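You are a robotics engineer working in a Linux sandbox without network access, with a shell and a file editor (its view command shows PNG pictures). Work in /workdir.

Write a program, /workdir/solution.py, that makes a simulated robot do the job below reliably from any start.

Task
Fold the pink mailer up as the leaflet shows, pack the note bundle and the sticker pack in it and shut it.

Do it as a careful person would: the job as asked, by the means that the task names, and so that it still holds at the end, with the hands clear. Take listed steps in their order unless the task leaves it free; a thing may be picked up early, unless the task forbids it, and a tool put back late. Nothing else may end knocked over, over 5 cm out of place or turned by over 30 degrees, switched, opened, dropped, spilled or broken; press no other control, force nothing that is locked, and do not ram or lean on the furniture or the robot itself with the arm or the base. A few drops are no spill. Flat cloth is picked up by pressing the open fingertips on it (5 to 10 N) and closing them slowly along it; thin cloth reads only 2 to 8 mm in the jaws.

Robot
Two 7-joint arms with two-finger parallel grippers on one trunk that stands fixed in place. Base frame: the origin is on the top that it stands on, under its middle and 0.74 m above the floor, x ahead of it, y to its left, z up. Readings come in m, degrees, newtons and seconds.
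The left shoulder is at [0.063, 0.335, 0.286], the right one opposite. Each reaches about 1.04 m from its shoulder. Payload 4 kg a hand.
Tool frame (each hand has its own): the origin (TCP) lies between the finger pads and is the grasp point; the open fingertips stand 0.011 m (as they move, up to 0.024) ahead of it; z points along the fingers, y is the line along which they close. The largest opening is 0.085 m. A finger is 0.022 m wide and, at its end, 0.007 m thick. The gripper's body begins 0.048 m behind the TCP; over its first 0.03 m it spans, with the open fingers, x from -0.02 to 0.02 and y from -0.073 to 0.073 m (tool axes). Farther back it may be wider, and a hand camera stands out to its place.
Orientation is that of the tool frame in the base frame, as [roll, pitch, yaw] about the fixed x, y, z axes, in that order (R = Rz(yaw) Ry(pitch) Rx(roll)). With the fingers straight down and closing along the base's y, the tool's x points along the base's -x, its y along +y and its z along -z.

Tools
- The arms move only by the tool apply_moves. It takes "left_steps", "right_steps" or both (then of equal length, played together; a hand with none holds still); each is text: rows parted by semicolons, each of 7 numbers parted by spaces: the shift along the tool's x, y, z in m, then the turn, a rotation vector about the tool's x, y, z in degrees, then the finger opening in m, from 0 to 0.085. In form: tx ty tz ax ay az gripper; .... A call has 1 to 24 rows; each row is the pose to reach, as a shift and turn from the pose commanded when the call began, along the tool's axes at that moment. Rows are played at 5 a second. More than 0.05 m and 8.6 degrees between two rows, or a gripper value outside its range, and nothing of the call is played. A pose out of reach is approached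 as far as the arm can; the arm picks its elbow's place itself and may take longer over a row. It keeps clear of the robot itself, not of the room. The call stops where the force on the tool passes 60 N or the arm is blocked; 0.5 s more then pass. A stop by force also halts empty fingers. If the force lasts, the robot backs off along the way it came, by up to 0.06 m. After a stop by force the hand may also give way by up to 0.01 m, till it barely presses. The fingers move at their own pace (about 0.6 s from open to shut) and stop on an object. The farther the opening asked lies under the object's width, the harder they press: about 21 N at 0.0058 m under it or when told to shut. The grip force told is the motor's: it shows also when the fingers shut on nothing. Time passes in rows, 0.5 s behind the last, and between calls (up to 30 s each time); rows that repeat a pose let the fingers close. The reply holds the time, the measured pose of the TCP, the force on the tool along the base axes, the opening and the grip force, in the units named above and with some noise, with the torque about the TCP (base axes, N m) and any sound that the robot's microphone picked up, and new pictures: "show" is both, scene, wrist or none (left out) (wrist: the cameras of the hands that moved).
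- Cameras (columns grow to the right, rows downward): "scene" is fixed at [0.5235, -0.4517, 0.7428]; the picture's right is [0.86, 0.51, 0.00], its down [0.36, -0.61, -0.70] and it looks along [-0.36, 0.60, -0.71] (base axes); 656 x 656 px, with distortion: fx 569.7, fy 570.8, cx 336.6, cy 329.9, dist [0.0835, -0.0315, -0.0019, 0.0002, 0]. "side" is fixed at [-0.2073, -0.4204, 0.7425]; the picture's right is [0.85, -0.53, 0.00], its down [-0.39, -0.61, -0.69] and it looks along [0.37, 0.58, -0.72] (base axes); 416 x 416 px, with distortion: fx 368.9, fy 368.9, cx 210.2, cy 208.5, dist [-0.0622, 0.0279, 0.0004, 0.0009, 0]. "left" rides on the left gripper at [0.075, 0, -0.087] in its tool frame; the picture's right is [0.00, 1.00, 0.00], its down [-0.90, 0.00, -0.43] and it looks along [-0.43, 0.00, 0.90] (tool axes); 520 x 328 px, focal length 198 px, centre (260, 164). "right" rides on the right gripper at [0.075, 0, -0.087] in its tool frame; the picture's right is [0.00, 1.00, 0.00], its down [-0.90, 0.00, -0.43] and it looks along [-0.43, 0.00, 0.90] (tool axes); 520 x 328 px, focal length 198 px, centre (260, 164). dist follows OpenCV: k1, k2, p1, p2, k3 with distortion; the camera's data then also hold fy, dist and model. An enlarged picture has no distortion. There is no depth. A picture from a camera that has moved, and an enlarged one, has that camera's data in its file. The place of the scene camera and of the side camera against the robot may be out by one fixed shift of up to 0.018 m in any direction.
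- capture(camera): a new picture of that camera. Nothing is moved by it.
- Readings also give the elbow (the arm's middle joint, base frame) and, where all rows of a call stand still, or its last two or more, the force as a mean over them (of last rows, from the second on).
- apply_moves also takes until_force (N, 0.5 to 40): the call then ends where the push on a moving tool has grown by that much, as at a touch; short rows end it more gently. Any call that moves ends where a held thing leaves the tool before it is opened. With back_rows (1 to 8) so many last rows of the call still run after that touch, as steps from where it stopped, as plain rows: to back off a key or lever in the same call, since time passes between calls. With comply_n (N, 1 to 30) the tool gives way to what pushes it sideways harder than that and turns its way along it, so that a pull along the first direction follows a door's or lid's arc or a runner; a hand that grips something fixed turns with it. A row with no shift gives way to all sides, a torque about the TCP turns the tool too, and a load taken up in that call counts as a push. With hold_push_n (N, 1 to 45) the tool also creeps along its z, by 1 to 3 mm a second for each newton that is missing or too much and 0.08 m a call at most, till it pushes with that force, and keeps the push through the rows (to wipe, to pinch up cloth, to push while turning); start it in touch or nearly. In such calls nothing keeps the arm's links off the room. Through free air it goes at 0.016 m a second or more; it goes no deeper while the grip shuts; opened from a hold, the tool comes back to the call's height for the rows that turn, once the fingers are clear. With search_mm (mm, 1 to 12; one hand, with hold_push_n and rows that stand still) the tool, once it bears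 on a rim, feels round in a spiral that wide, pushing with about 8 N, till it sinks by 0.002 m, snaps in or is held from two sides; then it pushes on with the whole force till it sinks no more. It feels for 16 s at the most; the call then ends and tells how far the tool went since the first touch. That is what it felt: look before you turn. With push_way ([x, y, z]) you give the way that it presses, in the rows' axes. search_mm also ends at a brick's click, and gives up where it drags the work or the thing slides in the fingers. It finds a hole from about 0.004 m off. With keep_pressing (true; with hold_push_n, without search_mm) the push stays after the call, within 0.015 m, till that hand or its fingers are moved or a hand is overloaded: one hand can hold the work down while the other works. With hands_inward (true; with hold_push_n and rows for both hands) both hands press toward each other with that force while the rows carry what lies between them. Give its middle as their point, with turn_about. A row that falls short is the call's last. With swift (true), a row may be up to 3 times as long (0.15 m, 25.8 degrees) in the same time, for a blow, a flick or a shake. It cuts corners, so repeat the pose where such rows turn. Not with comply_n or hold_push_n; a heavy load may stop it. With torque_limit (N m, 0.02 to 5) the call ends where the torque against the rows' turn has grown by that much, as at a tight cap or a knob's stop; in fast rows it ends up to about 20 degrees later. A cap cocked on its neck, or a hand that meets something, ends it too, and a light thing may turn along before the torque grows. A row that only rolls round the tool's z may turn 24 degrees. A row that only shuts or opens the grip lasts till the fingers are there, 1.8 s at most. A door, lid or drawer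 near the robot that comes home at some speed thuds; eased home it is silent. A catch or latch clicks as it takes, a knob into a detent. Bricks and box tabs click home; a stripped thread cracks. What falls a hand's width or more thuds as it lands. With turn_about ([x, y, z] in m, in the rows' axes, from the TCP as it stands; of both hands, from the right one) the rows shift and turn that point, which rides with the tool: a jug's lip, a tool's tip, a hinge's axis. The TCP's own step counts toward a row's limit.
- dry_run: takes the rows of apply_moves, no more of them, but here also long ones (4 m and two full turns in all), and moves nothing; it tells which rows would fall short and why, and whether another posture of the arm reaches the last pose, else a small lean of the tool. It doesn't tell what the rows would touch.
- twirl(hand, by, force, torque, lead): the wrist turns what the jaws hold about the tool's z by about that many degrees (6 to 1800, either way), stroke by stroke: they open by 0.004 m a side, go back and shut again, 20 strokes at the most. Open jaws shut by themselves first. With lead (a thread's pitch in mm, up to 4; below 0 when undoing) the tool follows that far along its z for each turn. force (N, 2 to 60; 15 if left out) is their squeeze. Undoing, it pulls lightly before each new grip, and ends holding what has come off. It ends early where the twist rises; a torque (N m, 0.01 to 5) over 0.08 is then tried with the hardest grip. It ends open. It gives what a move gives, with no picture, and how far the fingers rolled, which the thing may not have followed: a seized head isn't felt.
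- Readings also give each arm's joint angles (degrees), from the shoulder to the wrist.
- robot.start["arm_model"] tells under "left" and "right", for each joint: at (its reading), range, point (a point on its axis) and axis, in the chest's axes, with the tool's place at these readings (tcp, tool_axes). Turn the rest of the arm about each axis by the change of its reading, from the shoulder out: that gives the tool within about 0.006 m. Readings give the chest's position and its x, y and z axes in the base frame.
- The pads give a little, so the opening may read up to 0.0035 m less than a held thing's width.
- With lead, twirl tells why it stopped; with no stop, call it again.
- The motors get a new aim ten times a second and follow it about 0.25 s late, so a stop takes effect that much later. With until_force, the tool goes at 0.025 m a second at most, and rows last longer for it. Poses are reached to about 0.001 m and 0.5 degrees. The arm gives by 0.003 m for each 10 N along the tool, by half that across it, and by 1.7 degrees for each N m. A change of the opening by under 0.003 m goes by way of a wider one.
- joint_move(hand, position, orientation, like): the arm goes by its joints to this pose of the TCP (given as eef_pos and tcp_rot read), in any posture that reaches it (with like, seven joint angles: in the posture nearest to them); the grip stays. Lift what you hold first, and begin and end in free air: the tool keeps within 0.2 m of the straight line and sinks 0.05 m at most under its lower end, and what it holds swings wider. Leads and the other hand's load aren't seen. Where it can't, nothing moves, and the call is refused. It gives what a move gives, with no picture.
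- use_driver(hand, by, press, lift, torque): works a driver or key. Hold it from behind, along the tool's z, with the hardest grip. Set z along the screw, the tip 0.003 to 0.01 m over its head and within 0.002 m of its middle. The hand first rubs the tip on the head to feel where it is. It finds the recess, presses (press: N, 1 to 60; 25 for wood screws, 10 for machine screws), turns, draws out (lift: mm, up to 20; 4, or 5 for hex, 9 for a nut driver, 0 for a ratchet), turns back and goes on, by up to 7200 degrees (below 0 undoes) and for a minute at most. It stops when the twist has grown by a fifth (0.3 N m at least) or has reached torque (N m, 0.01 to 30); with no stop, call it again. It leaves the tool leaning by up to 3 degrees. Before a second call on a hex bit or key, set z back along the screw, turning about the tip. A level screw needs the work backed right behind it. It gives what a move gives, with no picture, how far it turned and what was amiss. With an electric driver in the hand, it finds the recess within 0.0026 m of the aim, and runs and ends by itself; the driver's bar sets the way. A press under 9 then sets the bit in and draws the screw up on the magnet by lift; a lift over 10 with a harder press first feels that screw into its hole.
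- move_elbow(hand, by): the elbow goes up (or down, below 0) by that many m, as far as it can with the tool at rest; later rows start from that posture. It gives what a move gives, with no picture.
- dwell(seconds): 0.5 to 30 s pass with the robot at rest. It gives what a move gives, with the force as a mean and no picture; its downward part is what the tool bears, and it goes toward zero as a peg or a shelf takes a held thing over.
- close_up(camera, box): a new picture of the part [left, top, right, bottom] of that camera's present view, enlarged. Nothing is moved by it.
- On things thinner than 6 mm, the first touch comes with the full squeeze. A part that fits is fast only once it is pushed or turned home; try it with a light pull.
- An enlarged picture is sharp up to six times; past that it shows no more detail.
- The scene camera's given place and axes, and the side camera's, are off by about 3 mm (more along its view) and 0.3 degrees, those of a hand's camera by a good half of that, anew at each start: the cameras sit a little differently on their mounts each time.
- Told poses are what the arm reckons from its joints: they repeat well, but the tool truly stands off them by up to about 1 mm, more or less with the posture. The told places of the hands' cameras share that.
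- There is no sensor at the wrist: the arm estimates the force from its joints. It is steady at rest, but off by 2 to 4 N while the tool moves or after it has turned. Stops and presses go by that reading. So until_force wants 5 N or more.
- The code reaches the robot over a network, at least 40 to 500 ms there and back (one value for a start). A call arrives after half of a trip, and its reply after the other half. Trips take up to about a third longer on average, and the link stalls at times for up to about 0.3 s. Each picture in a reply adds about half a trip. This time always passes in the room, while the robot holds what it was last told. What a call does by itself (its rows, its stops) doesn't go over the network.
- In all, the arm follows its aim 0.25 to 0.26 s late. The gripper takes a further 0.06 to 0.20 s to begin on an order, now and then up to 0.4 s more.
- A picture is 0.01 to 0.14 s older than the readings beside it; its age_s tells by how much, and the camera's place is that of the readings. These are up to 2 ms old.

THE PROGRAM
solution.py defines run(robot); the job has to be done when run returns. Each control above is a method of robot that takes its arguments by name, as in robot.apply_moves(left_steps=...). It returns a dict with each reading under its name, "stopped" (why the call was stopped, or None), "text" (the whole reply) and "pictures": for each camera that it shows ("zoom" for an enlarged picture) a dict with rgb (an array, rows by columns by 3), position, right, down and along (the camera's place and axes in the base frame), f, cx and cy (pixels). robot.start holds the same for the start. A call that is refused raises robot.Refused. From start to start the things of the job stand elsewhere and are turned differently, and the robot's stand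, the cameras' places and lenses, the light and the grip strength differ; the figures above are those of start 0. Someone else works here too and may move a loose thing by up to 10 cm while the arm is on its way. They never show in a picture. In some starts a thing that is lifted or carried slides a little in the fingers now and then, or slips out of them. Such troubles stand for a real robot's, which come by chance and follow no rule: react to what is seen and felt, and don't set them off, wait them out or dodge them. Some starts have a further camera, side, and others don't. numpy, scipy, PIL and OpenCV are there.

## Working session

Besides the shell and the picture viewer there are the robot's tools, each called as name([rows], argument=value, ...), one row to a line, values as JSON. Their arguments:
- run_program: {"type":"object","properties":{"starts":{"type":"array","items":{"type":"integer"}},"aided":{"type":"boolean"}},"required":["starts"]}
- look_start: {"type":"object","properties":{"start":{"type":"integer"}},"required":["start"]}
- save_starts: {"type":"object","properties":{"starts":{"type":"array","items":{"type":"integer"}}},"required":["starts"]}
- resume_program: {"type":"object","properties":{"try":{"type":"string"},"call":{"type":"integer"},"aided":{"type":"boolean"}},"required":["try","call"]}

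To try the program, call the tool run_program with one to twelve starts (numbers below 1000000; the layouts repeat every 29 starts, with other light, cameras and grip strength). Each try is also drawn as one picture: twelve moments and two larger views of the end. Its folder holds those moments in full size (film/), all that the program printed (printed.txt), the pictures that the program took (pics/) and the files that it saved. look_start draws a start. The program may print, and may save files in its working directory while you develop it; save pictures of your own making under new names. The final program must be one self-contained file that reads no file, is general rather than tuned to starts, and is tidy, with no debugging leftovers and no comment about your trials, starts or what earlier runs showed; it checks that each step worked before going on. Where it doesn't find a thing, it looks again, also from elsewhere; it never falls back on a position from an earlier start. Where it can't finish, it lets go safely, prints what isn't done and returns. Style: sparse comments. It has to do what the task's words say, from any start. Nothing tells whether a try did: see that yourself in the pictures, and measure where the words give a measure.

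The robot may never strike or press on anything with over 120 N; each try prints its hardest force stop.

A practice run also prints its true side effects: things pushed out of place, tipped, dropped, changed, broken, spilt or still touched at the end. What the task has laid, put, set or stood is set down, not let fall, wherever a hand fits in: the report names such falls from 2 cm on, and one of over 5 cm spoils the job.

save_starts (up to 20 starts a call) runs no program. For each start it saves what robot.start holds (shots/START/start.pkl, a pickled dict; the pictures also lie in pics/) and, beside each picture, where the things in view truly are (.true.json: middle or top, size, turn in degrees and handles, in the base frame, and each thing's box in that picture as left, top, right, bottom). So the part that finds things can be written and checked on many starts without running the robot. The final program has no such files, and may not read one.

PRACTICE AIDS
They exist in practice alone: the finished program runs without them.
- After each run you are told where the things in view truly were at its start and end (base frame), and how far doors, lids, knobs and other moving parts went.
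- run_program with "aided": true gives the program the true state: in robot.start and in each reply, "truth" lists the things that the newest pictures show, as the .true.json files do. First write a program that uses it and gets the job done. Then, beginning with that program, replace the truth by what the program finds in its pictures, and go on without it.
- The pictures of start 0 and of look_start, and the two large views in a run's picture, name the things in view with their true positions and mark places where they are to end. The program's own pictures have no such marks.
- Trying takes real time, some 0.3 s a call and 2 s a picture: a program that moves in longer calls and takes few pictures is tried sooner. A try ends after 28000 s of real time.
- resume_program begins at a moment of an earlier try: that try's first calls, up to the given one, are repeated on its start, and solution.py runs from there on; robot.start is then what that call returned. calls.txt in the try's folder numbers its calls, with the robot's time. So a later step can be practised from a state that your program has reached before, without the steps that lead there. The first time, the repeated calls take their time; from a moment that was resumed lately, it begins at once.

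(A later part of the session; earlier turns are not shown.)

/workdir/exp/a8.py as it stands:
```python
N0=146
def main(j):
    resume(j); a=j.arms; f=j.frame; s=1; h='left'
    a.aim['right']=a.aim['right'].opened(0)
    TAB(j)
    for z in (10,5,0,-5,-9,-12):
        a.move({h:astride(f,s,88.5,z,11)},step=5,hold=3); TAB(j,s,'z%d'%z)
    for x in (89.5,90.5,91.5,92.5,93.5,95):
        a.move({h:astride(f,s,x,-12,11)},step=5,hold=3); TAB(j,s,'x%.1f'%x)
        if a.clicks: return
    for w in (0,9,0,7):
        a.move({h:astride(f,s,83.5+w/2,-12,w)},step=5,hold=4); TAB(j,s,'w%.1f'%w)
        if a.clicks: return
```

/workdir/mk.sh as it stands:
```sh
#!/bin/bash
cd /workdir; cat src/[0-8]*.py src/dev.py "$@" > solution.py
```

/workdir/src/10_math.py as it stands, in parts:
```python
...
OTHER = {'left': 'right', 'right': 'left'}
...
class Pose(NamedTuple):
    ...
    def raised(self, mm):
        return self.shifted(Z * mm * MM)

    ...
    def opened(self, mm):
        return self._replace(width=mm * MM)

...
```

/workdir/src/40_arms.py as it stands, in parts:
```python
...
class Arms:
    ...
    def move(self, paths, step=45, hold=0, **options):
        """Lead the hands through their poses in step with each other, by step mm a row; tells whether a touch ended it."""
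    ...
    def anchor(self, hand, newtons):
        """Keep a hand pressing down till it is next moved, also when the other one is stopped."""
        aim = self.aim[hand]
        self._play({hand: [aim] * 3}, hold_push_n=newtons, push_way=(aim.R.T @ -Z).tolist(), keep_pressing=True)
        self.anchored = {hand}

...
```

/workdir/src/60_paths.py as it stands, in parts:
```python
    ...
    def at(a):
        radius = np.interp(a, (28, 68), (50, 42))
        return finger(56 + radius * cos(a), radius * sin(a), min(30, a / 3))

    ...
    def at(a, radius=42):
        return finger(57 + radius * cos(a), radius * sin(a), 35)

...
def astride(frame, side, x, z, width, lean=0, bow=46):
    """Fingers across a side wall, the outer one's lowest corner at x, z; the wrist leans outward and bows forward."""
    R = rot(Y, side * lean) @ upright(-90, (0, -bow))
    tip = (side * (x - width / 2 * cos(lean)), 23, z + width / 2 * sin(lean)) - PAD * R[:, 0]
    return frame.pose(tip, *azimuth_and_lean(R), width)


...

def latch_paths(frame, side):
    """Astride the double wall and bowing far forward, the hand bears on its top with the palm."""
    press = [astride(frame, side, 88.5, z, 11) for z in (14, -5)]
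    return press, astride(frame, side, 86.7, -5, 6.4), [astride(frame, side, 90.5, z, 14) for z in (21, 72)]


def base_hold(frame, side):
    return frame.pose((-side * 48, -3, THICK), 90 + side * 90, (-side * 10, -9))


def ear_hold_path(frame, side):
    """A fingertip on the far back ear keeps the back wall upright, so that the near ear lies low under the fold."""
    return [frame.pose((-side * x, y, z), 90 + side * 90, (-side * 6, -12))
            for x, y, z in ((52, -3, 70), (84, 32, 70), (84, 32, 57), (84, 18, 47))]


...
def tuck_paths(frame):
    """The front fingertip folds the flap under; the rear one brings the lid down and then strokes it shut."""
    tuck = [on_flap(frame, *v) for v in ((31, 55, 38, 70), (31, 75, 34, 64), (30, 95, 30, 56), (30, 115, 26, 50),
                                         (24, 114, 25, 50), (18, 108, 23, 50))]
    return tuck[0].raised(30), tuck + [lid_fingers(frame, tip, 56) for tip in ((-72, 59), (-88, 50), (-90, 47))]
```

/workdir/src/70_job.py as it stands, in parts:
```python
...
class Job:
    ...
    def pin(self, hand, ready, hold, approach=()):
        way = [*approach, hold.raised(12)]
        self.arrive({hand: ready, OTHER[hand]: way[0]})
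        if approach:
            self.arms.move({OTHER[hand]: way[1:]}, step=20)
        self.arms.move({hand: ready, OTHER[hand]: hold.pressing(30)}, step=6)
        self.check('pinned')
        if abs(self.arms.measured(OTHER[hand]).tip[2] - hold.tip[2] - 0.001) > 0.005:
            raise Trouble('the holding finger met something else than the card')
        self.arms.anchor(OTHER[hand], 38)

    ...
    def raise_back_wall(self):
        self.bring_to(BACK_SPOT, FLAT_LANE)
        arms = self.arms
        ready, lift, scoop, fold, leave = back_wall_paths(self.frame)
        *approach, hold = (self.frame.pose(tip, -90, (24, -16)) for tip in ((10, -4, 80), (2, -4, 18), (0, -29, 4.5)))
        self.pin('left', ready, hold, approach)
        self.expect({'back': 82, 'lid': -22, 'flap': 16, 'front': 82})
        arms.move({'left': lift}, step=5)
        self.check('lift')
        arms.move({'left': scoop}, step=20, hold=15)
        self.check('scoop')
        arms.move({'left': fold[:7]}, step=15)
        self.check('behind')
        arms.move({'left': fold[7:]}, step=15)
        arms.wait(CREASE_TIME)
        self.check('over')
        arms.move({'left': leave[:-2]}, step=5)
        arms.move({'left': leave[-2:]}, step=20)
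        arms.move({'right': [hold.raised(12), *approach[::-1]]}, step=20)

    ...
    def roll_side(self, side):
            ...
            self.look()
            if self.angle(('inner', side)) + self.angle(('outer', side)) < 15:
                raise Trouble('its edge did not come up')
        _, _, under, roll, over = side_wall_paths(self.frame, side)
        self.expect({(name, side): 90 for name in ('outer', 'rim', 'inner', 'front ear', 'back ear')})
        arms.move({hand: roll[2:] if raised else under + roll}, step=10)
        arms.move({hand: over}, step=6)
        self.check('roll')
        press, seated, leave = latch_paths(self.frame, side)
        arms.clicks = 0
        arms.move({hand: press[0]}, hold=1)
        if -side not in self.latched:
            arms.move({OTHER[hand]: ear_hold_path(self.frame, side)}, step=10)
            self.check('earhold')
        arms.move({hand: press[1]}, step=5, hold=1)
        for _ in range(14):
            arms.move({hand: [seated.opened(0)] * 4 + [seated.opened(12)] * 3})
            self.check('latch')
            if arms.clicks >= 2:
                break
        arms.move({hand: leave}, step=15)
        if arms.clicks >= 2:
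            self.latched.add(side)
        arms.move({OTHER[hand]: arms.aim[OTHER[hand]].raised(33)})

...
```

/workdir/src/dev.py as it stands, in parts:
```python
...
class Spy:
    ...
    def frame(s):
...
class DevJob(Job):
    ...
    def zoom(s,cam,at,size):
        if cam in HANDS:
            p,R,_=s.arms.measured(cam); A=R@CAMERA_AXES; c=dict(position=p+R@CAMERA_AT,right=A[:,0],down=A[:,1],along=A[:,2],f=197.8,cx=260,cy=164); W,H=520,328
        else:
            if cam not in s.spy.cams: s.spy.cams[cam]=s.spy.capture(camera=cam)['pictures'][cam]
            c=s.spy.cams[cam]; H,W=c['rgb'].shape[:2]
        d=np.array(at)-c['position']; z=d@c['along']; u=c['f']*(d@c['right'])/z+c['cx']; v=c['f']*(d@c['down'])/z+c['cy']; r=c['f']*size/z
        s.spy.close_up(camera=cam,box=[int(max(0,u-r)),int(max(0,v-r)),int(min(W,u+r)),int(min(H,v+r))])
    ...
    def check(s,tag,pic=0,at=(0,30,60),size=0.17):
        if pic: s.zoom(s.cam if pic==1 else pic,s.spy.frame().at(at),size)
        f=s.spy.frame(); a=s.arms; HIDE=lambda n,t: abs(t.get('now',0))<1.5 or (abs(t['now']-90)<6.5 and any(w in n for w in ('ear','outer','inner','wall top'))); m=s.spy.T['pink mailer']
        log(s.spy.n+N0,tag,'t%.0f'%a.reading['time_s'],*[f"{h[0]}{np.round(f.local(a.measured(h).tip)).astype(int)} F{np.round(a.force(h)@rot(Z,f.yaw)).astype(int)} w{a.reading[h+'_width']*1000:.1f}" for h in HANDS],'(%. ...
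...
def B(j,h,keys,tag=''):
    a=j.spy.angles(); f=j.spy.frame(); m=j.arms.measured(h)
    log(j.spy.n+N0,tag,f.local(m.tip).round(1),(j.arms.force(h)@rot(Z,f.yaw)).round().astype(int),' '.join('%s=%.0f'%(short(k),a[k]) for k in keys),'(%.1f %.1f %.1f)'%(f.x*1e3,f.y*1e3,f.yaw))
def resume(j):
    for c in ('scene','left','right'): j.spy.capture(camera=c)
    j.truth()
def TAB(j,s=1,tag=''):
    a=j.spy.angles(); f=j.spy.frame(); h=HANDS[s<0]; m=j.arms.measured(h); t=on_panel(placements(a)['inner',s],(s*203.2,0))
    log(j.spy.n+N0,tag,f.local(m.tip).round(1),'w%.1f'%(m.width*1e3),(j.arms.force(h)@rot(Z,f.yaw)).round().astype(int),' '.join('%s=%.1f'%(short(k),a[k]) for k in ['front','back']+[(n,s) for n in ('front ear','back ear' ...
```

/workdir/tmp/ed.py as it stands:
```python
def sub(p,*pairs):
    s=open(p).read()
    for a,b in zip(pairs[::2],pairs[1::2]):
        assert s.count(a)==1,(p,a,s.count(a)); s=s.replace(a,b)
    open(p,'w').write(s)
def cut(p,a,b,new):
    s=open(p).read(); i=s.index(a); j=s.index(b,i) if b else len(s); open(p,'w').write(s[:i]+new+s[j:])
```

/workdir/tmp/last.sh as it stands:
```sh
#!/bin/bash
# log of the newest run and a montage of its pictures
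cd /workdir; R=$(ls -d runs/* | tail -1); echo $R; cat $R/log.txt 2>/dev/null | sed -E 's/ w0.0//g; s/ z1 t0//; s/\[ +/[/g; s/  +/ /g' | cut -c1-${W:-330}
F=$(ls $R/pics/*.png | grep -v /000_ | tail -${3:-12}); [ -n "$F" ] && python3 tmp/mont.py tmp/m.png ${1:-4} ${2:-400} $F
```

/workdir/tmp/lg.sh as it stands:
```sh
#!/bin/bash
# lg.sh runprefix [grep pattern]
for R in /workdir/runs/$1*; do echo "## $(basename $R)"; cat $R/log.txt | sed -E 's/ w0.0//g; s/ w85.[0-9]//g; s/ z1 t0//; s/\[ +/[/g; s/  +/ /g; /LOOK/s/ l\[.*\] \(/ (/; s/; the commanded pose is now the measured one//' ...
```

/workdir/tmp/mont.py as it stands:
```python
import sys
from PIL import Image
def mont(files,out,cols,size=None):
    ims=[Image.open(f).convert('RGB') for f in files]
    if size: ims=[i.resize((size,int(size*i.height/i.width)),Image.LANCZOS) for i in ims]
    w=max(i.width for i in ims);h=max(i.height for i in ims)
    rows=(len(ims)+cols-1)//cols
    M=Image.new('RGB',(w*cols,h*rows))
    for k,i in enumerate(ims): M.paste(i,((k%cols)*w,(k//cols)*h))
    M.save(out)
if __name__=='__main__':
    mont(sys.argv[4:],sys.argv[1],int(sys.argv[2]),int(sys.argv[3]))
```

resume_program(try="050_start58", call=146, aided=true)

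```text
start 58: the program ran to its end; ended at 332 s after 3 calls; force stops 0; side effects: wj mailer left back ear is still touched; wj mailer right side is still touched; wj mailer right inner is still touched; picture: runs/051_start58/film.png
truly, at the start (base frame, m): pink mailer middle [0.162, 0.111, 0.001], turned 115.0 degrees; note bundle middle [0.01, -0.187, 0.009], turned 61.0 degrees; pink mailer inside top [0.159, 0.109, 0.002], turned 115.0 degrees; sticker pack middle [0.242, 0.372, 0.009], turned 120.0 degrees; pink mailer left front ear middle [0.284, 0.049, 0.001], turned to -0.0 degrees (shut 90.0, open 0.0); pink mailer left wall top middle [0.225, -0.02, 0.001], turned to 0.0 degrees (shut 90.0, open 0.0); pink mailer left inner wall middle [0.238, -0.048, 0.001], turned to 0.0 degrees (shut 90.0, open 0.0); pink mailer left outer wall middle [0.211, 0.008, 0.001], turned to -0.0 degrees (shut 90.0, open 0.0); pink mailer front wall middle [0.238, 0.147, 0.001], turned to 0.0 degrees (shut 90.0, open 0.0); pink mailer left back ear middle [0.134, -0.022, 0.001], turned to 0.0 degrees (shut 90.0, open 0.0); pink mailer right front ear middle [0.191, 0.244, 0.001], turned to -0.0 degrees (shut 90.0, open 0.0); pink mailer back wall middle [0.086, 0.075, 0.001], turned to -0.0 degrees (shut 90.0, open 0.0)
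truly, at the end (base frame, m): pink mailer middle [0.224, 0.002, 0.001], turned 89.0 degrees; note bundle middle [0.01, -0.187, 0.009], turned 61.0 degrees; pink mailer inside top [0.22, 0.002, 0.002], turned 89.0 degrees; sticker pack middle [0.22, 0.401, 0.009], turned 120.0 degrees; pink mailer right inner wall middle [0.225, 0.08, 0.034], turned to 128.9 degrees (shut 90.0, open 0.0); pink mailer right outer wall middle [0.225, 0.087, 0.03], turned to 90.4 degrees (shut 90.0, open 0.0); pink mailer right back ear middle [0.194, 0.086, 0.028], turned to 90.0 degrees (shut 90.0, open 0.0); pink mailer right wall top middle [0.225, 0.085, 0.06], turned to 43.4 degrees (shut 90.0, open 0.0); pink mailer right front ear middle [0.258, 0.085, 0.029], turned to 90.0 degrees (shut 90.0, open 0.0); pink mailer left back ear middle [0.192, -0.08, 0.028], turned to 92.0 degrees (shut 90.0, open 0.0); pink mailer left front ear middle [0.257, -0.09, 0.029], turned to 70.5 degrees (shut 90.0, open 0.0); pink mailer left outer wall middle [0.223, -0.113, 0.001], turned to 0.1 degrees (shut 90.0, open 0.0); pink mailer left lid wing middle [0.144, -0.096, 0.11], turned to 0.2 degrees (shut 90.0, open 0.0); pink mailer left wall top middle [0.223, -0.143, 0.001], turned to -0.0 degrees (shut 90.0, open 0.0); pink mailer back wall middle [0.168, 0.002, 0.03], turned to 90.3 degrees (shut 90.0, open 0.0); pink mailer right lid wing middle [0.146, 0.102, 0.11], turned to 0.3 degrees (shut 90.0, open 0.0)
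truly, parts that move: pink mailer left front ear turns from 90 (shut) to 0 (open) degrees: -0 at the start, -17 to 155.6 on the way, 70.5 at the end; pink mailer left wall top turns from 90 (shut) to 0 (open) degrees: 0 at the start, 0 to 0 on the way, -0 at the end; pink mailer left inner wall turns from 90 (shut) to 0 (open) degrees: 0 at the start, 0 to 0 on the way, -0 at the end; pink mailer left outer wall turns from 90 (shut) to 0 (open) degrees: -0 at the start, -0 to 0.7 on the way, 0.1 at the end; pink mailer front wall turns from 90 (shut) to 0 (open) degrees: 0 at the start, 0 to 145.3 on the way, 86.8 at the end; pink mailer left back ear turns from 90 (shut) to 0 (open) degrees: 0 at the start, -22.8 to 155.3 on the way, 92 at the end; pink mailer right front ear turns from 90 (shut) to 0 (open) degrees: -0 at the start, -17 to 154.6 on the way, 90 at the end; pink mailer back wall turns from 90 (shut) to 0 (open) degrees: -0 at the start, -0 to 147.2 on the way, 90.3 at the end
```

```bash
cd /workdir && W=200 tmp/lg.sh 051
```

```text
## 051_start58
'back ear','outer','rim','inner')]),'tab %.1f %.2f'%(abs(t[0]),t[2]),'(%.1f %.1f %.1f)'%(f.x*1e3,f.y*1e3,f.yaw))
 ~~~~~~~~^^^^^^^^^^^^^^^^^^^^^^^^^^^^^^^^^^^^^^^^^^^^^^^^^^^^^^^^^^^^^^^^^^^^^^^^^^^^^^^^^^^^^^^^^^^^^^^^^^^^^^^^^^^^^^^^^^^^^
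 File "solution.py", line 1232, in <genexpr>
 log(j.spy.n+N0,tag,f.local(m.tip).round(1),'w%.1f'%(m.width*1e3),(j.arms.force(h)@rot(Z,f.yaw)).round().astype(int),' '.join('%s=%.1f'%(short(k),a[k]) for k in ['front','back']+[(n,s) for n in ('fron
 ~^^^
KeyError: 'front'
```

```bash
cd /workdir && sed -i "s/'%s=%.1f'%(short(k),a\[k\]) for k in \['front'/'%s=%.1f'%(short(k),a.get(k,-1)) for k in ['front'/; s/for c in ('scene','left','right'): j.spy.capture/for c in ('left','right','scene'): j.spy.capture/" src/dev.py && ./mk.sh exp/a8.py
```

```text
(no output)
```

resume_program(try="050_start58", call=146, aided=true)

```text
start 58: the program ran to its end; ended at 359 s after 19 calls; force stops 0; side effects: wj mailer left back ear is still touched; wj mailer right side is still touched; wj mailer right roll is still touched; wj mailer right inner is still touched; picture: runs/052_start58/film.png
truly, at the start (base frame, m): pink mailer middle [0.162, 0.111, 0.001], turned 115.0 degrees; note bundle middle [0.01, -0.187, 0.009], turned 61.0 degrees; pink mailer inside top [0.159, 0.109, 0.002], turned 115.0 degrees; sticker pack middle [0.242, 0.372, 0.009], turned 120.0 degrees; pink mailer left front ear middle [0.284, 0.049, 0.001], turned to -0.0 degrees (shut 90.0, open 0.0); pink mailer left wall top middle [0.225, -0.02, 0.001], turned to 0.0 degrees (shut 90.0, open 0.0); pink mailer left inner wall middle [0.238, -0.048, 0.001], turned to 0.0 degrees (shut 90.0, open 0.0); pink mailer left outer wall middle [0.211, 0.008, 0.001], turned to -0.0 degrees (shut 90.0, open 0.0); pink mailer front wall middle [0.238, 0.147, 0.001], turned to 0.0 degrees (shut 90.0, open 0.0); pink mailer left back ear middle [0.134, -0.022, 0.001], turned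 to 0.0 degrees (shut 90.0, open 0.0); pink mailer right front ear middle [0.191, 0.244, 0.001], turned to -0.0 degrees (shut 90.0, open 0.0); pink mailer back wall middle [0.086, 0.075, 0.001], turned to -0.0 degrees (shut 90.0, open 0.0)
truly, at the end (base frame, m): pink mailer middle [0.224, 0.002, 0.001], turned 89.0 degrees; note bundle middle [0.01, -0.187, 0.009], turned 61.0 degrees; pink mailer inside top [0.22, 0.002, 0.002], turned 89.0 degrees; sticker pack middle [0.22, 0.401, 0.009], turned 120.0 degrees; pink mailer right inner wall middle [0.225, 0.081, 0.031], turned to 98.9 degrees (shut 90.0, open 0.0); pink mailer right outer wall middle [0.225, 0.088, 0.03], turned to 89.5 degrees (shut 90.0, open 0.0); pink mailer right wall top middle [0.225, 0.086, 0.059], turned to 76.1 degrees (shut 90.0, open 0.0); pink mailer right front ear middle [0.258, 0.085, 0.029], turned to 89.5 degrees (shut 90.0, open 0.0); pink mailer left back ear middle [0.192, -0.08, 0.028], turned to 91.5 degrees (shut 90.0, open 0.0); pink mailer left front ear middle [0.257, -0.09, 0.029], turned to 70.6 degrees (shut 90.0, open 0.0); pink mailer left outer wall middle [0.222, -0.112, 0.001], turned to 0.1 degrees (shut 90.0, open 0.0); pink mailer left lid wing middle [0.144, -0.096, 0.11], turned to 0.2 degrees (shut 90.0, open 0.0); pink mailer left wall top middle [0.222, -0.143, 0.001], turned to -0.0 degrees (shut 90.0, open 0.0); pink mailer back wall middle [0.168, 0.003, 0.03], turned to 90.8 degrees (shut 90.0, open 0.0); pink mailer right lid wing middle [0.147, 0.102, 0.11], turned to 0.2 degrees (shut 90.0, open 0.0); pink mailer front wall middle [0.281, 0.001, 0.029], turned to 86.7 degrees (shut 90.0, open 0.0)
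truly, parts that move: pink mailer left front ear turns from 90 (shut) to 0 (open) degrees: -0 at the start, -0 to 70.6 on the way, 70.6 at the end; pink mailer left wall top turns from 90 (shut) to 0 (open) degrees: 0 at the start, 0 to 0 on the way, -0 at the end; pink mailer left inner wall turns from 90 (shut) to 0 (open) degrees: 0 at the start, 0 to 0 on the way, 0 at the end; pink mailer left outer wall turns from 90 (shut) to 0 (open) degrees: -0 at the start, -0 to 0.1 on the way, 0.1 at the end; pink mailer front wall turns from 90 (shut) to 0 (open) degrees: 0 at the start, 0 to 86.7 on the way, 86.7 at the end; pink mailer left back ear turns from 90 (shut) to 0 (open) degrees: 0 at the start, 0 to 92 on the way, 91.5 at the end; pink mailer right front ear turns from 90 (shut) to 0 (open) degrees: -0 at the start, -0 to 90 on the way, 89.5 at the end; pink mailer back wall turns from 90 (shut) to 0 (open) degrees: -0 at the start, -0 to 91 on the way, 90.8 at the end
```

```bash
cd /workdir && W=200 tmp/lg.sh 052
```

```text
## 052_start58
149 [81. 29.7 21.8] w11.5 [3 -1 1] front=86.7 back=90.3 fe+=90.0 be+=90.0 o+=90.4 r+=43.4 i+=128.9 tab 74.9 6.21 (224.1 1.8 89.5)
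150 z10 [81.9 30.5 19. ] w11.2 [0 -2 4] front=86.7 back=90.4 fe+=90.0 be+=90.0 o+=90.5 r+=44.3 i+=129.4 tab 76.2 5.99 (224.0 2.0 89.2)
151 z5 [81.8 30.1 16.6] w11.2 [0 -1 11] front=86.7 back=91.0 fe+=89.5 be+=90.0 o+=89.6 r+=69.8 i+=105.0 tab 76.2 4.25 (224.0 2.0 89.2)
152 z0 [81.7 29.4 15.3] w11.2 [3 0 21] front=86.7 back=91.0 fe+=89.5 be+=90.0 o+=89.5 r+=76.1 i+=98.9 tab 76.2 3.75 (224.0 2.0 89.2)
153 z-5 [81.3 29. 14. ] w11.2 [3 -1 32] front=86.7 back=91.0 fe+=89.5 be+=90.0 o+=89.5 r+=76.1 i+=98.9 tab 76.2 3.75 (224.0 2.0 89.2)
154 z-9 [81.3 28.5 13.4] w11.2 [4 0 41] front=86.7 back=90.9 fe+=89.5 be+=90.0 o+=89.5 r+=76.1 i+=98.9 tab 76.2 3.75 (224.0 2.0 89.2)
155 z-12 [81.3 28. 12.9] w11.2 [5 2 50] front=86.7 back=90.9 fe+=89.5 be+=90.0 o+=89.5 r+=76.1 i+=98.8 tab 76.1 3.76 (224.0 2.0 89.2)
156 x89.5 [81.3 28. 12.9] w11.2 [3 2 49] front=86.7 back=90.9 fe+=89.5 be+=90.0 o+=89.4 r+=76.2 i+=98.8 tab 76.2 3.76 (224.0 2.0 89.2)
157 x90.5 [81.4 28. 12.9] w11.2 [1 1 49] front=86.7 back=90.9 fe+=89.5 be+=90.0 o+=89.4 r+=76.2 i+=98.8 tab 76.2 3.76 (224.0 2.0 89.2)
158 x91.5 [81.5 28. 12.9] w11.2 [-2 1 48] front=86.7 back=90.9 fe+=89.5 be+=90.0 o+=89.4 r+=76.2 i+=98.8 tab 76.2 3.76 (224.0 2.0 89.2)
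159 x92.5 [81.6 28. 12.8] w11.2 [-4 1 48] front=86.7 back=90.9 fe+=89.5 be+=90.0 o+=89.4 r+=76.2 i+=98.7 tab 76.1 3.77 (224.0 2.0 89.2)
160 x93.5 [81.8 27.9 12.9] w11.2 [-5 2 48] front=86.7 back=90.8 fe+=89.5 be+=90.0 o+=89.4 r+=76.2 i+=98.7 tab 76.1 3.77 (224.0 2.0 89.2)
161 x95.0 [81.9 27.9 12.8] w11.5 [-9 1 47] front=86.7 back=90.8 fe+=89.5 be+=90.0 o+=89.4 r+=76.2 i+=98.7 tab 76.1 3.77 (224.0 2.0 89.2)
162 [81.7 27.9 12.8] w11.2 [4 0 48] front=86.7 back=90.8 fe+=89.5 be+=90.0 o+=89.6 r+=75.9 i+=99.1 tab 76.2 3.75 (224.0 2.0 89.2)
163 w9.0 [81.6 27.9 12.8] w11.2 [5 1 49] front=86.7 back=90.8 fe+=89.5 be+=90.0 o+=89.5 r+=76.1 i+=98.9 tab 76.2 3.75 (224.0 2.0 89.2)
164 [81.6 27.9 12.8] w11.2 [5 0 49] front=86.7 back=90.8 fe+=89.5 be+=90.0 o+=89.5 r+=76.1 i+=98.9 tab 76.2 3.75 (224.0 2.0 89.2)
165 w7.0 [81.6 27.9 12.8] w11.2 [5 0 49] front=86.7 back=90.8 fe+=89.5 be+=90.0 o+=89.5 r+=76.1 i+=98.9 tab 76.2 3.75 (224.0 2.0 89.2)
```

```bash
cd /workdir; cat > exp/a8.py <<'EOF'
N0=146
def main(j):
    resume(j); a=j.arms; f=j.frame; s=1; h='left'
    a.aim['right']=a.aim['right'].opened(0)
    TAB(j)
    for x,w in ((85,9),(85.5,7),(87,7),(88.5,7),(90,7),(88,5)):
      for z in (14,10,7,5,3,0):
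        a.move({h:astride(f,s,x,z,w)},step=5,hold=2); TAB(j,s,'x%.1f z%d'%(x,z))
        if a.clicks: return
EOF
./mk.sh exp/a8.py
```

```text
(no output)
```

resume_program(try="050_start58", call=146, aided=true)

```text
start 58: the program ran to its end; ended at 352 s after 17 calls; force stops 0; side effects: wj mailer left back ear is still touched; wj mailer right side is still touched; wj mailer right roll is still touched; wj mailer right inner is still touched; picture: runs/053_start58/film.png
truly, at the start (base frame, m): pink mailer middle [0.162, 0.111, 0.001], turned 115.0 degrees; note bundle middle [0.01, -0.187, 0.009], turned 61.0 degrees; pink mailer inside top [0.159, 0.109, 0.002], turned 115.0 degrees; sticker pack middle [0.242, 0.372, 0.009], turned 120.0 degrees; pink mailer left front ear middle [0.284, 0.049, 0.001], turned to -0.0 degrees (shut 90.0, open 0.0); pink mailer left wall top middle [0.225, -0.02, 0.001], turned to 0.0 degrees (shut 90.0, open 0.0); pink mailer left inner wall middle [0.238, -0.048, 0.001], turned to 0.0 degrees (shut 90.0, open 0.0); pink mailer left outer wall middle [0.211, 0.008, 0.001], turned to -0.0 degrees (shut 90.0, open 0.0); pink mailer front wall middle [0.238, 0.147, 0.001], turned to 0.0 degrees (shut 90.0, open 0.0); pink mailer left back ear middle [0.134, -0.022, 0.001], turned to 0.0 degrees (shut 90.0, open 0.0); pink mailer right front ear middle [0.191, 0.244, 0.001], turned to -0.0 degrees (shut 90.0, open 0.0); pink mailer back wall middle [0.086, 0.075, 0.001], turned to -0.0 degrees (shut 90.0, open 0.0)
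truly, at the end (base frame, m): pink mailer middle [0.223, 0.0, 0.001], turned 89.0 degrees; note bundle middle [0.01, -0.187, 0.009], turned 61.0 degrees; pink mailer inside top [0.219, 0.0, 0.002], turned 89.0 degrees; sticker pack middle [0.22, 0.401, 0.009], turned 120.0 degrees; pink mailer right inner wall middle [0.224, 0.081, 0.03], turned to 91.6 degrees (shut 90.0, open 0.0); pink mailer right outer wall middle [0.224, 0.086, 0.03], turned to 89.6 degrees (shut 90.0, open 0.0); pink mailer right wall top middle [0.224, 0.084, 0.058], turned to 88.4 degrees (shut 90.0, open 0.0); pink mailer right front ear middle [0.257, 0.083, 0.029], turned to 89.5 degrees (shut 90.0, open 0.0); pink mailer left back ear middle [0.19, -0.082, 0.028], turned to 92.0 degrees (shut 90.0, open 0.0); pink mailer left front ear middle [0.256, -0.092, 0.029], turned to 70.6 degrees (shut 90.0, open 0.0); pink mailer left outer wall middle [0.221, -0.114, 0.001], turned to 0.4 degrees (shut 90.0, open 0.0); pink mailer left lid wing middle [0.143, -0.097, 0.11], turned to 0.2 degrees (shut 90.0, open 0.0); pink mailer left wall top middle [0.221, -0.145, 0.002], turned to 0.0 degrees (shut 90.0, open 0.0); pink mailer back wall middle [0.167, 0.001, 0.03], turned to 90.6 degrees (shut 90.0, open 0.0); pink mailer right lid wing middle [0.146, 0.1, 0.11], turned to 0.2 degrees (shut 90.0, open 0.0); pink mailer front wall middle [0.281, -0.001, 0.029], turned to 86.7 degrees (shut 90.0, open 0.0)
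truly, parts that move: pink mailer left front ear turns from 90 (shut) to 0 (open) degrees: -0 at the start, -0 to 70.6 on the way, 70.6 at the end; pink mailer left wall top turns from 90 (shut) to 0 (open) degrees: 0 at the start, 0 to 0 on the way, 0 at the end; pink mailer left inner wall turns from 90 (shut) to 0 (open) degrees: 0 at the start, 0 to 0 on the way, 0 at the end; pink mailer left outer wall turns from 90 (shut) to 0 (open) degrees: -0 at the start, -0 to 0.4 on the way, 0.4 at the end; pink mailer front wall turns from 90 (shut) to 0 (open) degrees: 0 at the start, 0 to 86.8 on the way, 86.7 at the end; pink mailer left back ear turns from 90 (shut) to 0 (open) degrees: 0 at the start, 0 to 94.2 on the way, 92 at the end; pink mailer right front ear turns from 90 (shut) to 0 (open) degrees: -0 at the start, -0 to 90 on the way, 89.5 at the end; pink mailer back wall turns from 90 (shut) to 0 (open) degrees: -0 at the start, -0 to 91.1 on the way, 90.6 at the end
```

```bash
cd /workdir && W=200 tmp/lg.sh 053 | sed 's/front=.*be+=[0-9.]* //'
```

```text
## 053_start58
149 [81. 29.7 21.8] w11.5 [3 -1 1] o+=90.4 r+=43.4 i+=128.9 tab 74.9 6.21 (224.1 1.8 89.5)
150 x85.0 z14 [82.4 30.1 21.8] w9.4 [6 -1 1] o+=90.5 r+=47.5 i+=128.0 tab 77.8 5.65 (223.7 0.6 89.5)
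 >> 5 ['stopped in row 3 (left hand): the held thing left the tool']
152 x85.0 z10 [82.1 30.3 19.1] w9.7 [3 0 4] o+=90.4 r+=47.2 i+=127.8 tab 77.3 5.71 (222.8 1.0 88.9)
153 x85.0 z7 [82.1 29.9 17.7] w9.7 [4 1 9] o+=90.0 r+=57.8 i+=118.1 tab 77.7 5.00 (223.0 0.8 89.2)
154 x85.0 z5 [82. 29.8 17.2] w9.7 [3 0 14] o+=89.8 r+=62.6 i+=113.4 tab 77.6 4.67 (223.0 0.8 89.2)
155 x85.0 z3 [82.3 29.4 16.1] w10.1 [3 1 15] o+=89.5 r+=74.9 i+=101.2 tab 77.3 3.75 (223.0 0.6 89.3)
 >> 10 ['stopped in row 3 (left hand): the held thing left the tool']
157 x85.0 z0 [82. 30. 15.8] w9.7 [6 -1 27] o+=89.6 r+=74.4 i+=102.5 tab 78.1 3.73 (223.2 -0.0 89.0)
158 x85.5 z14 [83.7 30.7 20.9] w6.5 [2 -1 1] o+=90.2 r+=59.7 i+=119.8 tab 81.1 4.71 (223.0 -0.0 88.8)
 >> 13 ['stopped in row 3 (left hand): the held thing left the tool']
160 x85.5 z10 [83.5 30.4 18.7] w6.5 [2 0 2] o+=90.0 r+=64.4 i+=115.5 tab 81.3 4.37 (222.8 -0.0 88.9)
161 x85.5 z7 [83.7 30.2 17.7] w6.5 [2 0 7] o+=89.8 r+=73.1 i+=106.9 tab 81.1 3.71 (222.8 -0.0 88.9)
162 x85.5 z5 [84.1 29.9 16.6] w6.8 [3 0 10] o+=89.6 r+=86.2 i+=94.0 tab 81.1 2.65 (222.9 -0.0 89.1)
 >> 17 ['heard: click, click']
163 x85.5 z3 [84. 29.7 16.1] w6.8 [3 0 13] o+=89.6 r+=88.4 i+=91.6 tab 80.9 2.47 (223.0 -0.0 89.2)
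```

```bash
cd /workdir; W=200 tmp/lg.sh 050_start30 '^(19[6-9]|20[0-7]|2[2-6][0-9]) ' | grep -v LOOK; W=200 tmp/lg.sh 050_start51 '^(2[4-9][0-9]|30.) '| grep -v LOOK; ls runs/050_start30; grep -E '^ *6[0-3]\b' runs/050_start30/calls.txt | cut -c1-300
```

```text
## 050_start30
198 gripped t453 l[-317 26 6] F[-5 1 1] w49.3 r[-520 -54 262] F[-1 1 -1] (223 2 89.2) back=91
200 carried t458 l[33 5 91] F[-7 1 0] w49.3 r[-520 -57 262] F[1 0 -2] (223 2 88.8) back=91 front=87 lid=-25 flap=17
201 down t462 l[32 4 13] F[1 1 1] w49.3 r[-520 -55 262] F[0 1 -3] (223 2 89.0) back=91 front=87 lid=-25
227 astride t505 l[106 92 123] F[3 0 1] w24.5 r[-106 92 124] F[3 1 -2] w24.5 (223 2 89.0) lid=-25 flap=17
229 upright t510 l[105 45 128] F[3 0 1] w2.2 r[-108 45 128] F[0 2 -1] w2.2 (222 4 89.0) lid=7 flap=17
230 lowered t515 l[78 -15 87] F[-3 2 6] w2.2 r[-74 -18 87] F[1 3 2] w2.2 (202 1 87.7 z2 t1) w-=93 lid=45 w+=90 flap=8
234 top t524 l[79 -15 87] F[-4 2 5] w2.2 r[-23 25 136] F[2 3 -1] w69.5 (201 0 87.4 z2 t1) back=91 front=87 w-=88 lid=45 w+=90 flap=8
236 out t528 l[152 -43 123] F[-3 3 2] w28.1 r[-17 33 135] F[1 3 1] w69.5 (207 -2 95.4) back=91 w-=87 lid=42 w+=87 flap=8
238 pressed t536 l[153 -43 123] F[-3 3 2] w28.1 r[-18 5 67] F[1 -1 1] w69.5 (211 -3 96.8) back=91 front=87 w-=89 lid=88 w+=89 flap=8
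248 pinned t550 l[91 1 57] F[4 3 26] r[-11 -127 77] F[-1 2 -1] (211 -3 97.0) back=91 front=87 w-=88 lid=71 w+=89 flap=8
251 creased t559 l[91 1 57] F[4 3 37] r[-9 -57 62] F[0 0 0] (211 -4 97.0) front=87 w-=88 lid=52 w+=89 flap=110
257 folded t571 l[91 1 57] F[6 3 39] r[-24 -18 91] F[1 -2 -1] w50.4 (211 -4 96.6) front=87 w-=88 lid=55 w+=89 flap=110
259 shut t578 l[91 1 57] F[5 4 38] r[-23 -62 52] F[0 0 0] w56.5 (211 -4 96.6) front=87 w-=88 lid=92 w+=88 flap=88
## 050_start51
245 astride t545 l[106 93 122] F[-1 -1 -2] w24.3 r[-106 92 123] F[0 -1 -1] w24.3 (223 -2 89.0) lid=-23 flap=18
246 upright t549 l[106 47 128] F[-2 0 -2] w2.1 r[-107 47 127] F[2 0 2] w2.1 (223 -2 89.0) lid=9 flap=18
247 lowered t554 l[77 -14 86] F[0 1 1] w2.1 r[-76 -14 85] F[1 -3 4] w2.1 (204 -2 89.0) w-=92 lid=47 w+=92 flap=10
251 top t564 l[77 -14 86] F[-2 0 -2] w2.1 r[-24 27 135] F[0 1 4] w69.9 (203 -3 88.2) back=89 front=87 w-=88 lid=47 w+=92 flap=10
253 out t568 l[151 -33 123] F[-2 0 -1] w27.9 r[-24 29 135] F[2 0 3] w69.9 (204 -2 90.7) back=89 w-=88 lid=46 w+=88 flap=9
255 pressed t575 l[152 -30 123] F[-1 -1 0] w27.9 r[-24 0 67] F[-1 -1 5] w69.9 (206 -4 90.8) back=90 front=87 w-=88 lid=90 w+=89 flap=9
265 pinned t588 l[91 1 57] F[2 0 22] r[-10 -126 77] F[1 -1 1] (207 -4 90.9) back=90 front=87 lid=89 w+=89 flap=9
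268 creased t599 l[91 1 57] F[2 2 38] r[-10 -56 62] F[-1 -2 0] (207 -4 90.7) front=87 w-=88 lid=48 w+=89 flap=109
274 folded t610 l[91 1 57] F[3 0 36] r[-24 -22 103] F[-5 -9 20] w68.4 (206 -4 90.1) front=87 w-=87 lid=49 w+=88 flap=80
276 shut t618 l[91 0 57] F[2 1 36] r[-24 -69 53] F[-3 -9 6] w58.7 (206 -4 90.6) front=87 w-=88 lid=95 w+=88 flap=-4
287 pinned t630 l[91 0 57] F[1 -2 27] r[-9 -127 77] F[2 0 1] (197 -3 86.9) back=85 front=87 lid=86 w+=89 flap=15
290 creased t640 l[91 0 57] F[2 0 38] r[-10 -57 61] F[0 -3 1] (197 -3 86.8) front=87 w-=88 lid=58 w+=89 flap=107
296 folded t651 l[91 0 57] F[1 1 38] r[-24 -17 91] F[0 -3 2] w50.0 (198 -4 87.2) front=87 w-=88 lid=61 w+=89 flap=104
298 shut t659 l[91 -1 57] F[1 1 37] r[-24 -62 52] F[0 -1 4] w56.0 (198 -4 87.2) front=87 w-=88 lid=96 w+=88 flap=83
calls.txt
film
film.png
log.txt
look001.pkl
look005.pkl
look009.pkl
look020.pkl
look025.pkl
look038.pkl
look042.pkl
look051.pkl
look055.pkl
look065.pkl
look069.pkl
look086.pkl
look091.pkl
look099.pkl
look103.pkl
look116.pkl
look120.pkl
look133.pkl
look137.pkl
look148.pkl
look162.pkl
look166.pkl
look177.pkl
look189.pkl
look193.pkl
look204.pkl
look208.pkl
look219.pkl
look223.pkl
look240.pkl
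look244.pkl
look253.pkl
look261.pkl
pics
printed.txt
solution.py
60 135.4 s apply_moves
61 136.8 s apply_moves
62 139.2 s apply_moves
63 141.8 s apply_moves
```

```bash
cd /workdir && python3 - <<'EOF'
exec(open('tmp/ed.py').read())
cut('src/60_paths.py','def latch_paths','def base_hold','''def latch_paths(frame, side):
    """Astride the double wall and bowing far forward, the hand bears on its top with the palm; tried in a few ways."""
    presses = [[astride(frame, side, x, z, width) for z in (14, -2)] for x, width in ((86.8, 7), (85, 3.8), (88.5, 7), (85, 7))]
    return presses, [astride(frame, side, 90.5, z, 14) for z in (21, 72)]


''')
cut('src/70_job.py',"        press, seated, leave = latch_paths","        arms.move({hand: leave}, step=15)\n        if arms.clicks",'''        presses, leave = latch_paths(self.frame, side)
        arms.clicks = 0
        if -side not in self.latched:
            arms.move({OTHER[hand]: ear_hold_path(self.frame, side)}, step=10)
            self.check('earhold')
        for poised, pressed in presses:
            arms.move({hand: poised}, step=8, hold=3)
            arms.move({hand: pressed}, step=4, hold=3)
            self.check('latch')
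            if arms.clicks >= 2:
                break
''')
sub('src/70_job.py',"(0, -29, 4.5)","(0, -28, 2.5)","self.arms.anchor(OTHER[hand], 38)","self.arms.anchor(OTHER[hand], 36)")
EOF
cat > exp/a8.py <<'EOF'
N0=273
def main(j):
    resume(j); a=j.arms; a.anchored={'left'}; a.aim['right']=a.aim['right'].opened(70)
    ready,tuck=tuck_paths(j.frame)
    for p in [tuck[0].raised(20),tuck[0].raised(10)]+tuck[:5]:
        a.move({'right':p},step=5); B(j,'right',['back','lid','flap',('wing',1),('wing',-1)],'w%.0f'%(a.reading['right_width']*1e3)); j.zoom('scene',j.frame.at((0,0,80)),0.12)
EOF
./mk.sh exp/a8.py
```

```text
(no output)
```

resume_program(try="050_start51", call=273, aided=true)

```text
start 51: the program ran to its end; ended at 621 s after 17 calls; force stops 0; side effects: wj mailer lid is still touched; wj mailer flap is still touched; wj mailer right side is still touched; wj mailer right roll is still touched; picture: runs/054_start51/film.png
truly, at the start (base frame, m): pink mailer middle [0.207, -0.016, 0.001], turned 104.0 degrees; note bundle middle [0.267, -0.304, 0.009], turned 13.0 degrees; pink mailer inside top [0.203, -0.017, 0.002], turned 104.0 degrees; sticker pack middle [0.04, 0.203, 0.009], turned -133.0 degrees; pink mailer front wall middle [0.288, 0.004, 0.001], turned to 0.0 degrees (shut 90.0, open 0.0); pink mailer right front ear middle [0.261, 0.109, 0.001], turned to -0.0 degrees (shut 90.0, open 0.0); pink mailer left front ear middle [0.313, -0.101, 0.001], turned to -0.0 degrees (shut 90.0, open 0.0); slotted wall middle [0.222, -0.545, 0.044], turned 90.0 degrees; pink mailer left inner wall middle [0.249, -0.187, 0.001], turned to 0.0 degrees (shut 90.0, open 0.0); pink mailer left wall top middle [0.242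, -0.157, 0.001], turned to 0.0 degrees (shut 90.0, open 0.0)
truly, at the end (base frame, m): pink mailer middle [0.206, -0.004, 0.001], turned 90.0 degrees; note bundle middle [0.213, 0.029, 0.01], turned 1.0 degrees; pink mailer inside top [0.202, -0.004, 0.002], turned 90.0 degrees; sticker pack middle [0.214, -0.039, 0.011], turned 1.0 degrees; pink mailer right lid wing middle [0.201, 0.074, 0.079], turned to 88.7 degrees (shut 90.0, open 0.0); pink mailer right wall top middle [0.206, 0.078, 0.058], turned to 95.2 degrees (shut 90.0, open 0.0); pink mailer tuck flap middle [0.249, -0.004, 0.116], turned to 73.3 degrees (shut 90.0, open 0.0); pink mailer right outer wall middle [0.206, 0.081, 0.03], turned to 90.4 degrees (shut 90.0, open 0.0); pink mailer right inner wall middle [0.206, 0.076, 0.029], turned to 84.9 degrees (shut 90.0, open 0.0); pink mailer lid middle [0.186, -0.004, 0.094], turned to 54.4 degrees (shut 90.0, open 0.0); pink mailer right front ear middle [0.238, 0.079, 0.029], turned to 90.0 degrees (shut 90.0, open 0.0); pink mailer right back ear middle [0.172, 0.079, 0.03], turned to 90.0 degrees (shut 90.0, open 0.0); pink mailer left lid wing middle [0.202, -0.083, 0.079], turned to 87.7 degrees (shut 90.0, open 0.0); pink mailer left wall top middle [0.206, -0.088, 0.058], turned to 93.7 degrees (shut 90.0, open 0.0); pink mailer front wall middle [0.263, -0.004, 0.029], turned to 87.3 degrees (shut 90.0, open 0.0); pink mailer left front ear middle [0.239, -0.088, 0.029], turned to 89.5 degrees (shut 90.0, open 0.0)
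truly, parts that move: pink mailer front wall turns from 90 (shut) to 0 (open) degrees: 0 at the start, 0 to 147.7 on the way, 87.3 at the end; pink mailer right front ear turns from 90 (shut) to 0 (open) degrees: -0 at the start, -24.2 to 154.9 on the way, 90 at the end; pink mailer left front ear turns from 90 (shut) to 0 (open) degrees: -0 at the start, -24.2 to 154.8 on the way, 89.5 at the end; pink mailer left inner wall turns from 90 (shut) to 0 (open) degrees: 0 at the start, 0 to 135.3 on the way, 85.4 at the end; pink mailer left wall top turns from 90 (shut) to 0 (open) degrees: 0 at the start, -1.1 to 95.4 on the way, 93.7 at the end; pink mailer left outer wall turns from 90 (shut) to 0 (open) degrees: -0 at the start, -0.2 to 90.6 on the way, 89.5 at the end; pink mailer right inner wall turns from 90 (shut) to 0 (open) degrees: 0 at the start, 0 to 129.1 on the way, 84.9 at the end; pink mailer right wall top turns from 90 (shut) to 0 (open) degrees: 0 at the start, -0.4 to 96.2 on the way, 95.2 at the end
```

```bash
cd /workdir && W=200 tmp/last.sh 4 400 8
```

```text
runs/054_start51
277 w70 [-24.5 -38.5 125.2] [1 -2 2] back=89 lid=49 flap=61 w+=89 w-=88 (207.0 -4.4 90.6)
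279 w70 [-24.2 -38.6 115.2] [2 -1 4] back=89 lid=50 flap=64 w+=89 w-=88 (207.0 -4.4 90.6)
281 w70 [-24.2 -38.4 105.5] [1 -2 4] back=89 lid=50 flap=61 w+=89 w-=88 (207.0 -4.4 90.6)
283 w70 [-23.9 -33.9 102.2] [-3 -7 12] back=89 lid=55 flap=62 w+=89 w-=88 (207.0 -4.8 90.7)
285 w69 [-23.8 -32.6 102.7] [-5 -15 22] back=89 lid=54 flap=64 w+=89 w-=88 (207.0 -4.8 90.7)
287 w69 [-23.8 -24. 103.4] [-3 -11 19] back=89 lid=50 flap=77 w+=89 w-=88 (206.1 -4.7 90.3)
289 w72 [-24. -27.8 96.8] [-5 -11 26] back=89 lid=54 flap=73 w+=89 w-=88 (206.1 -4.3 90.1)
```

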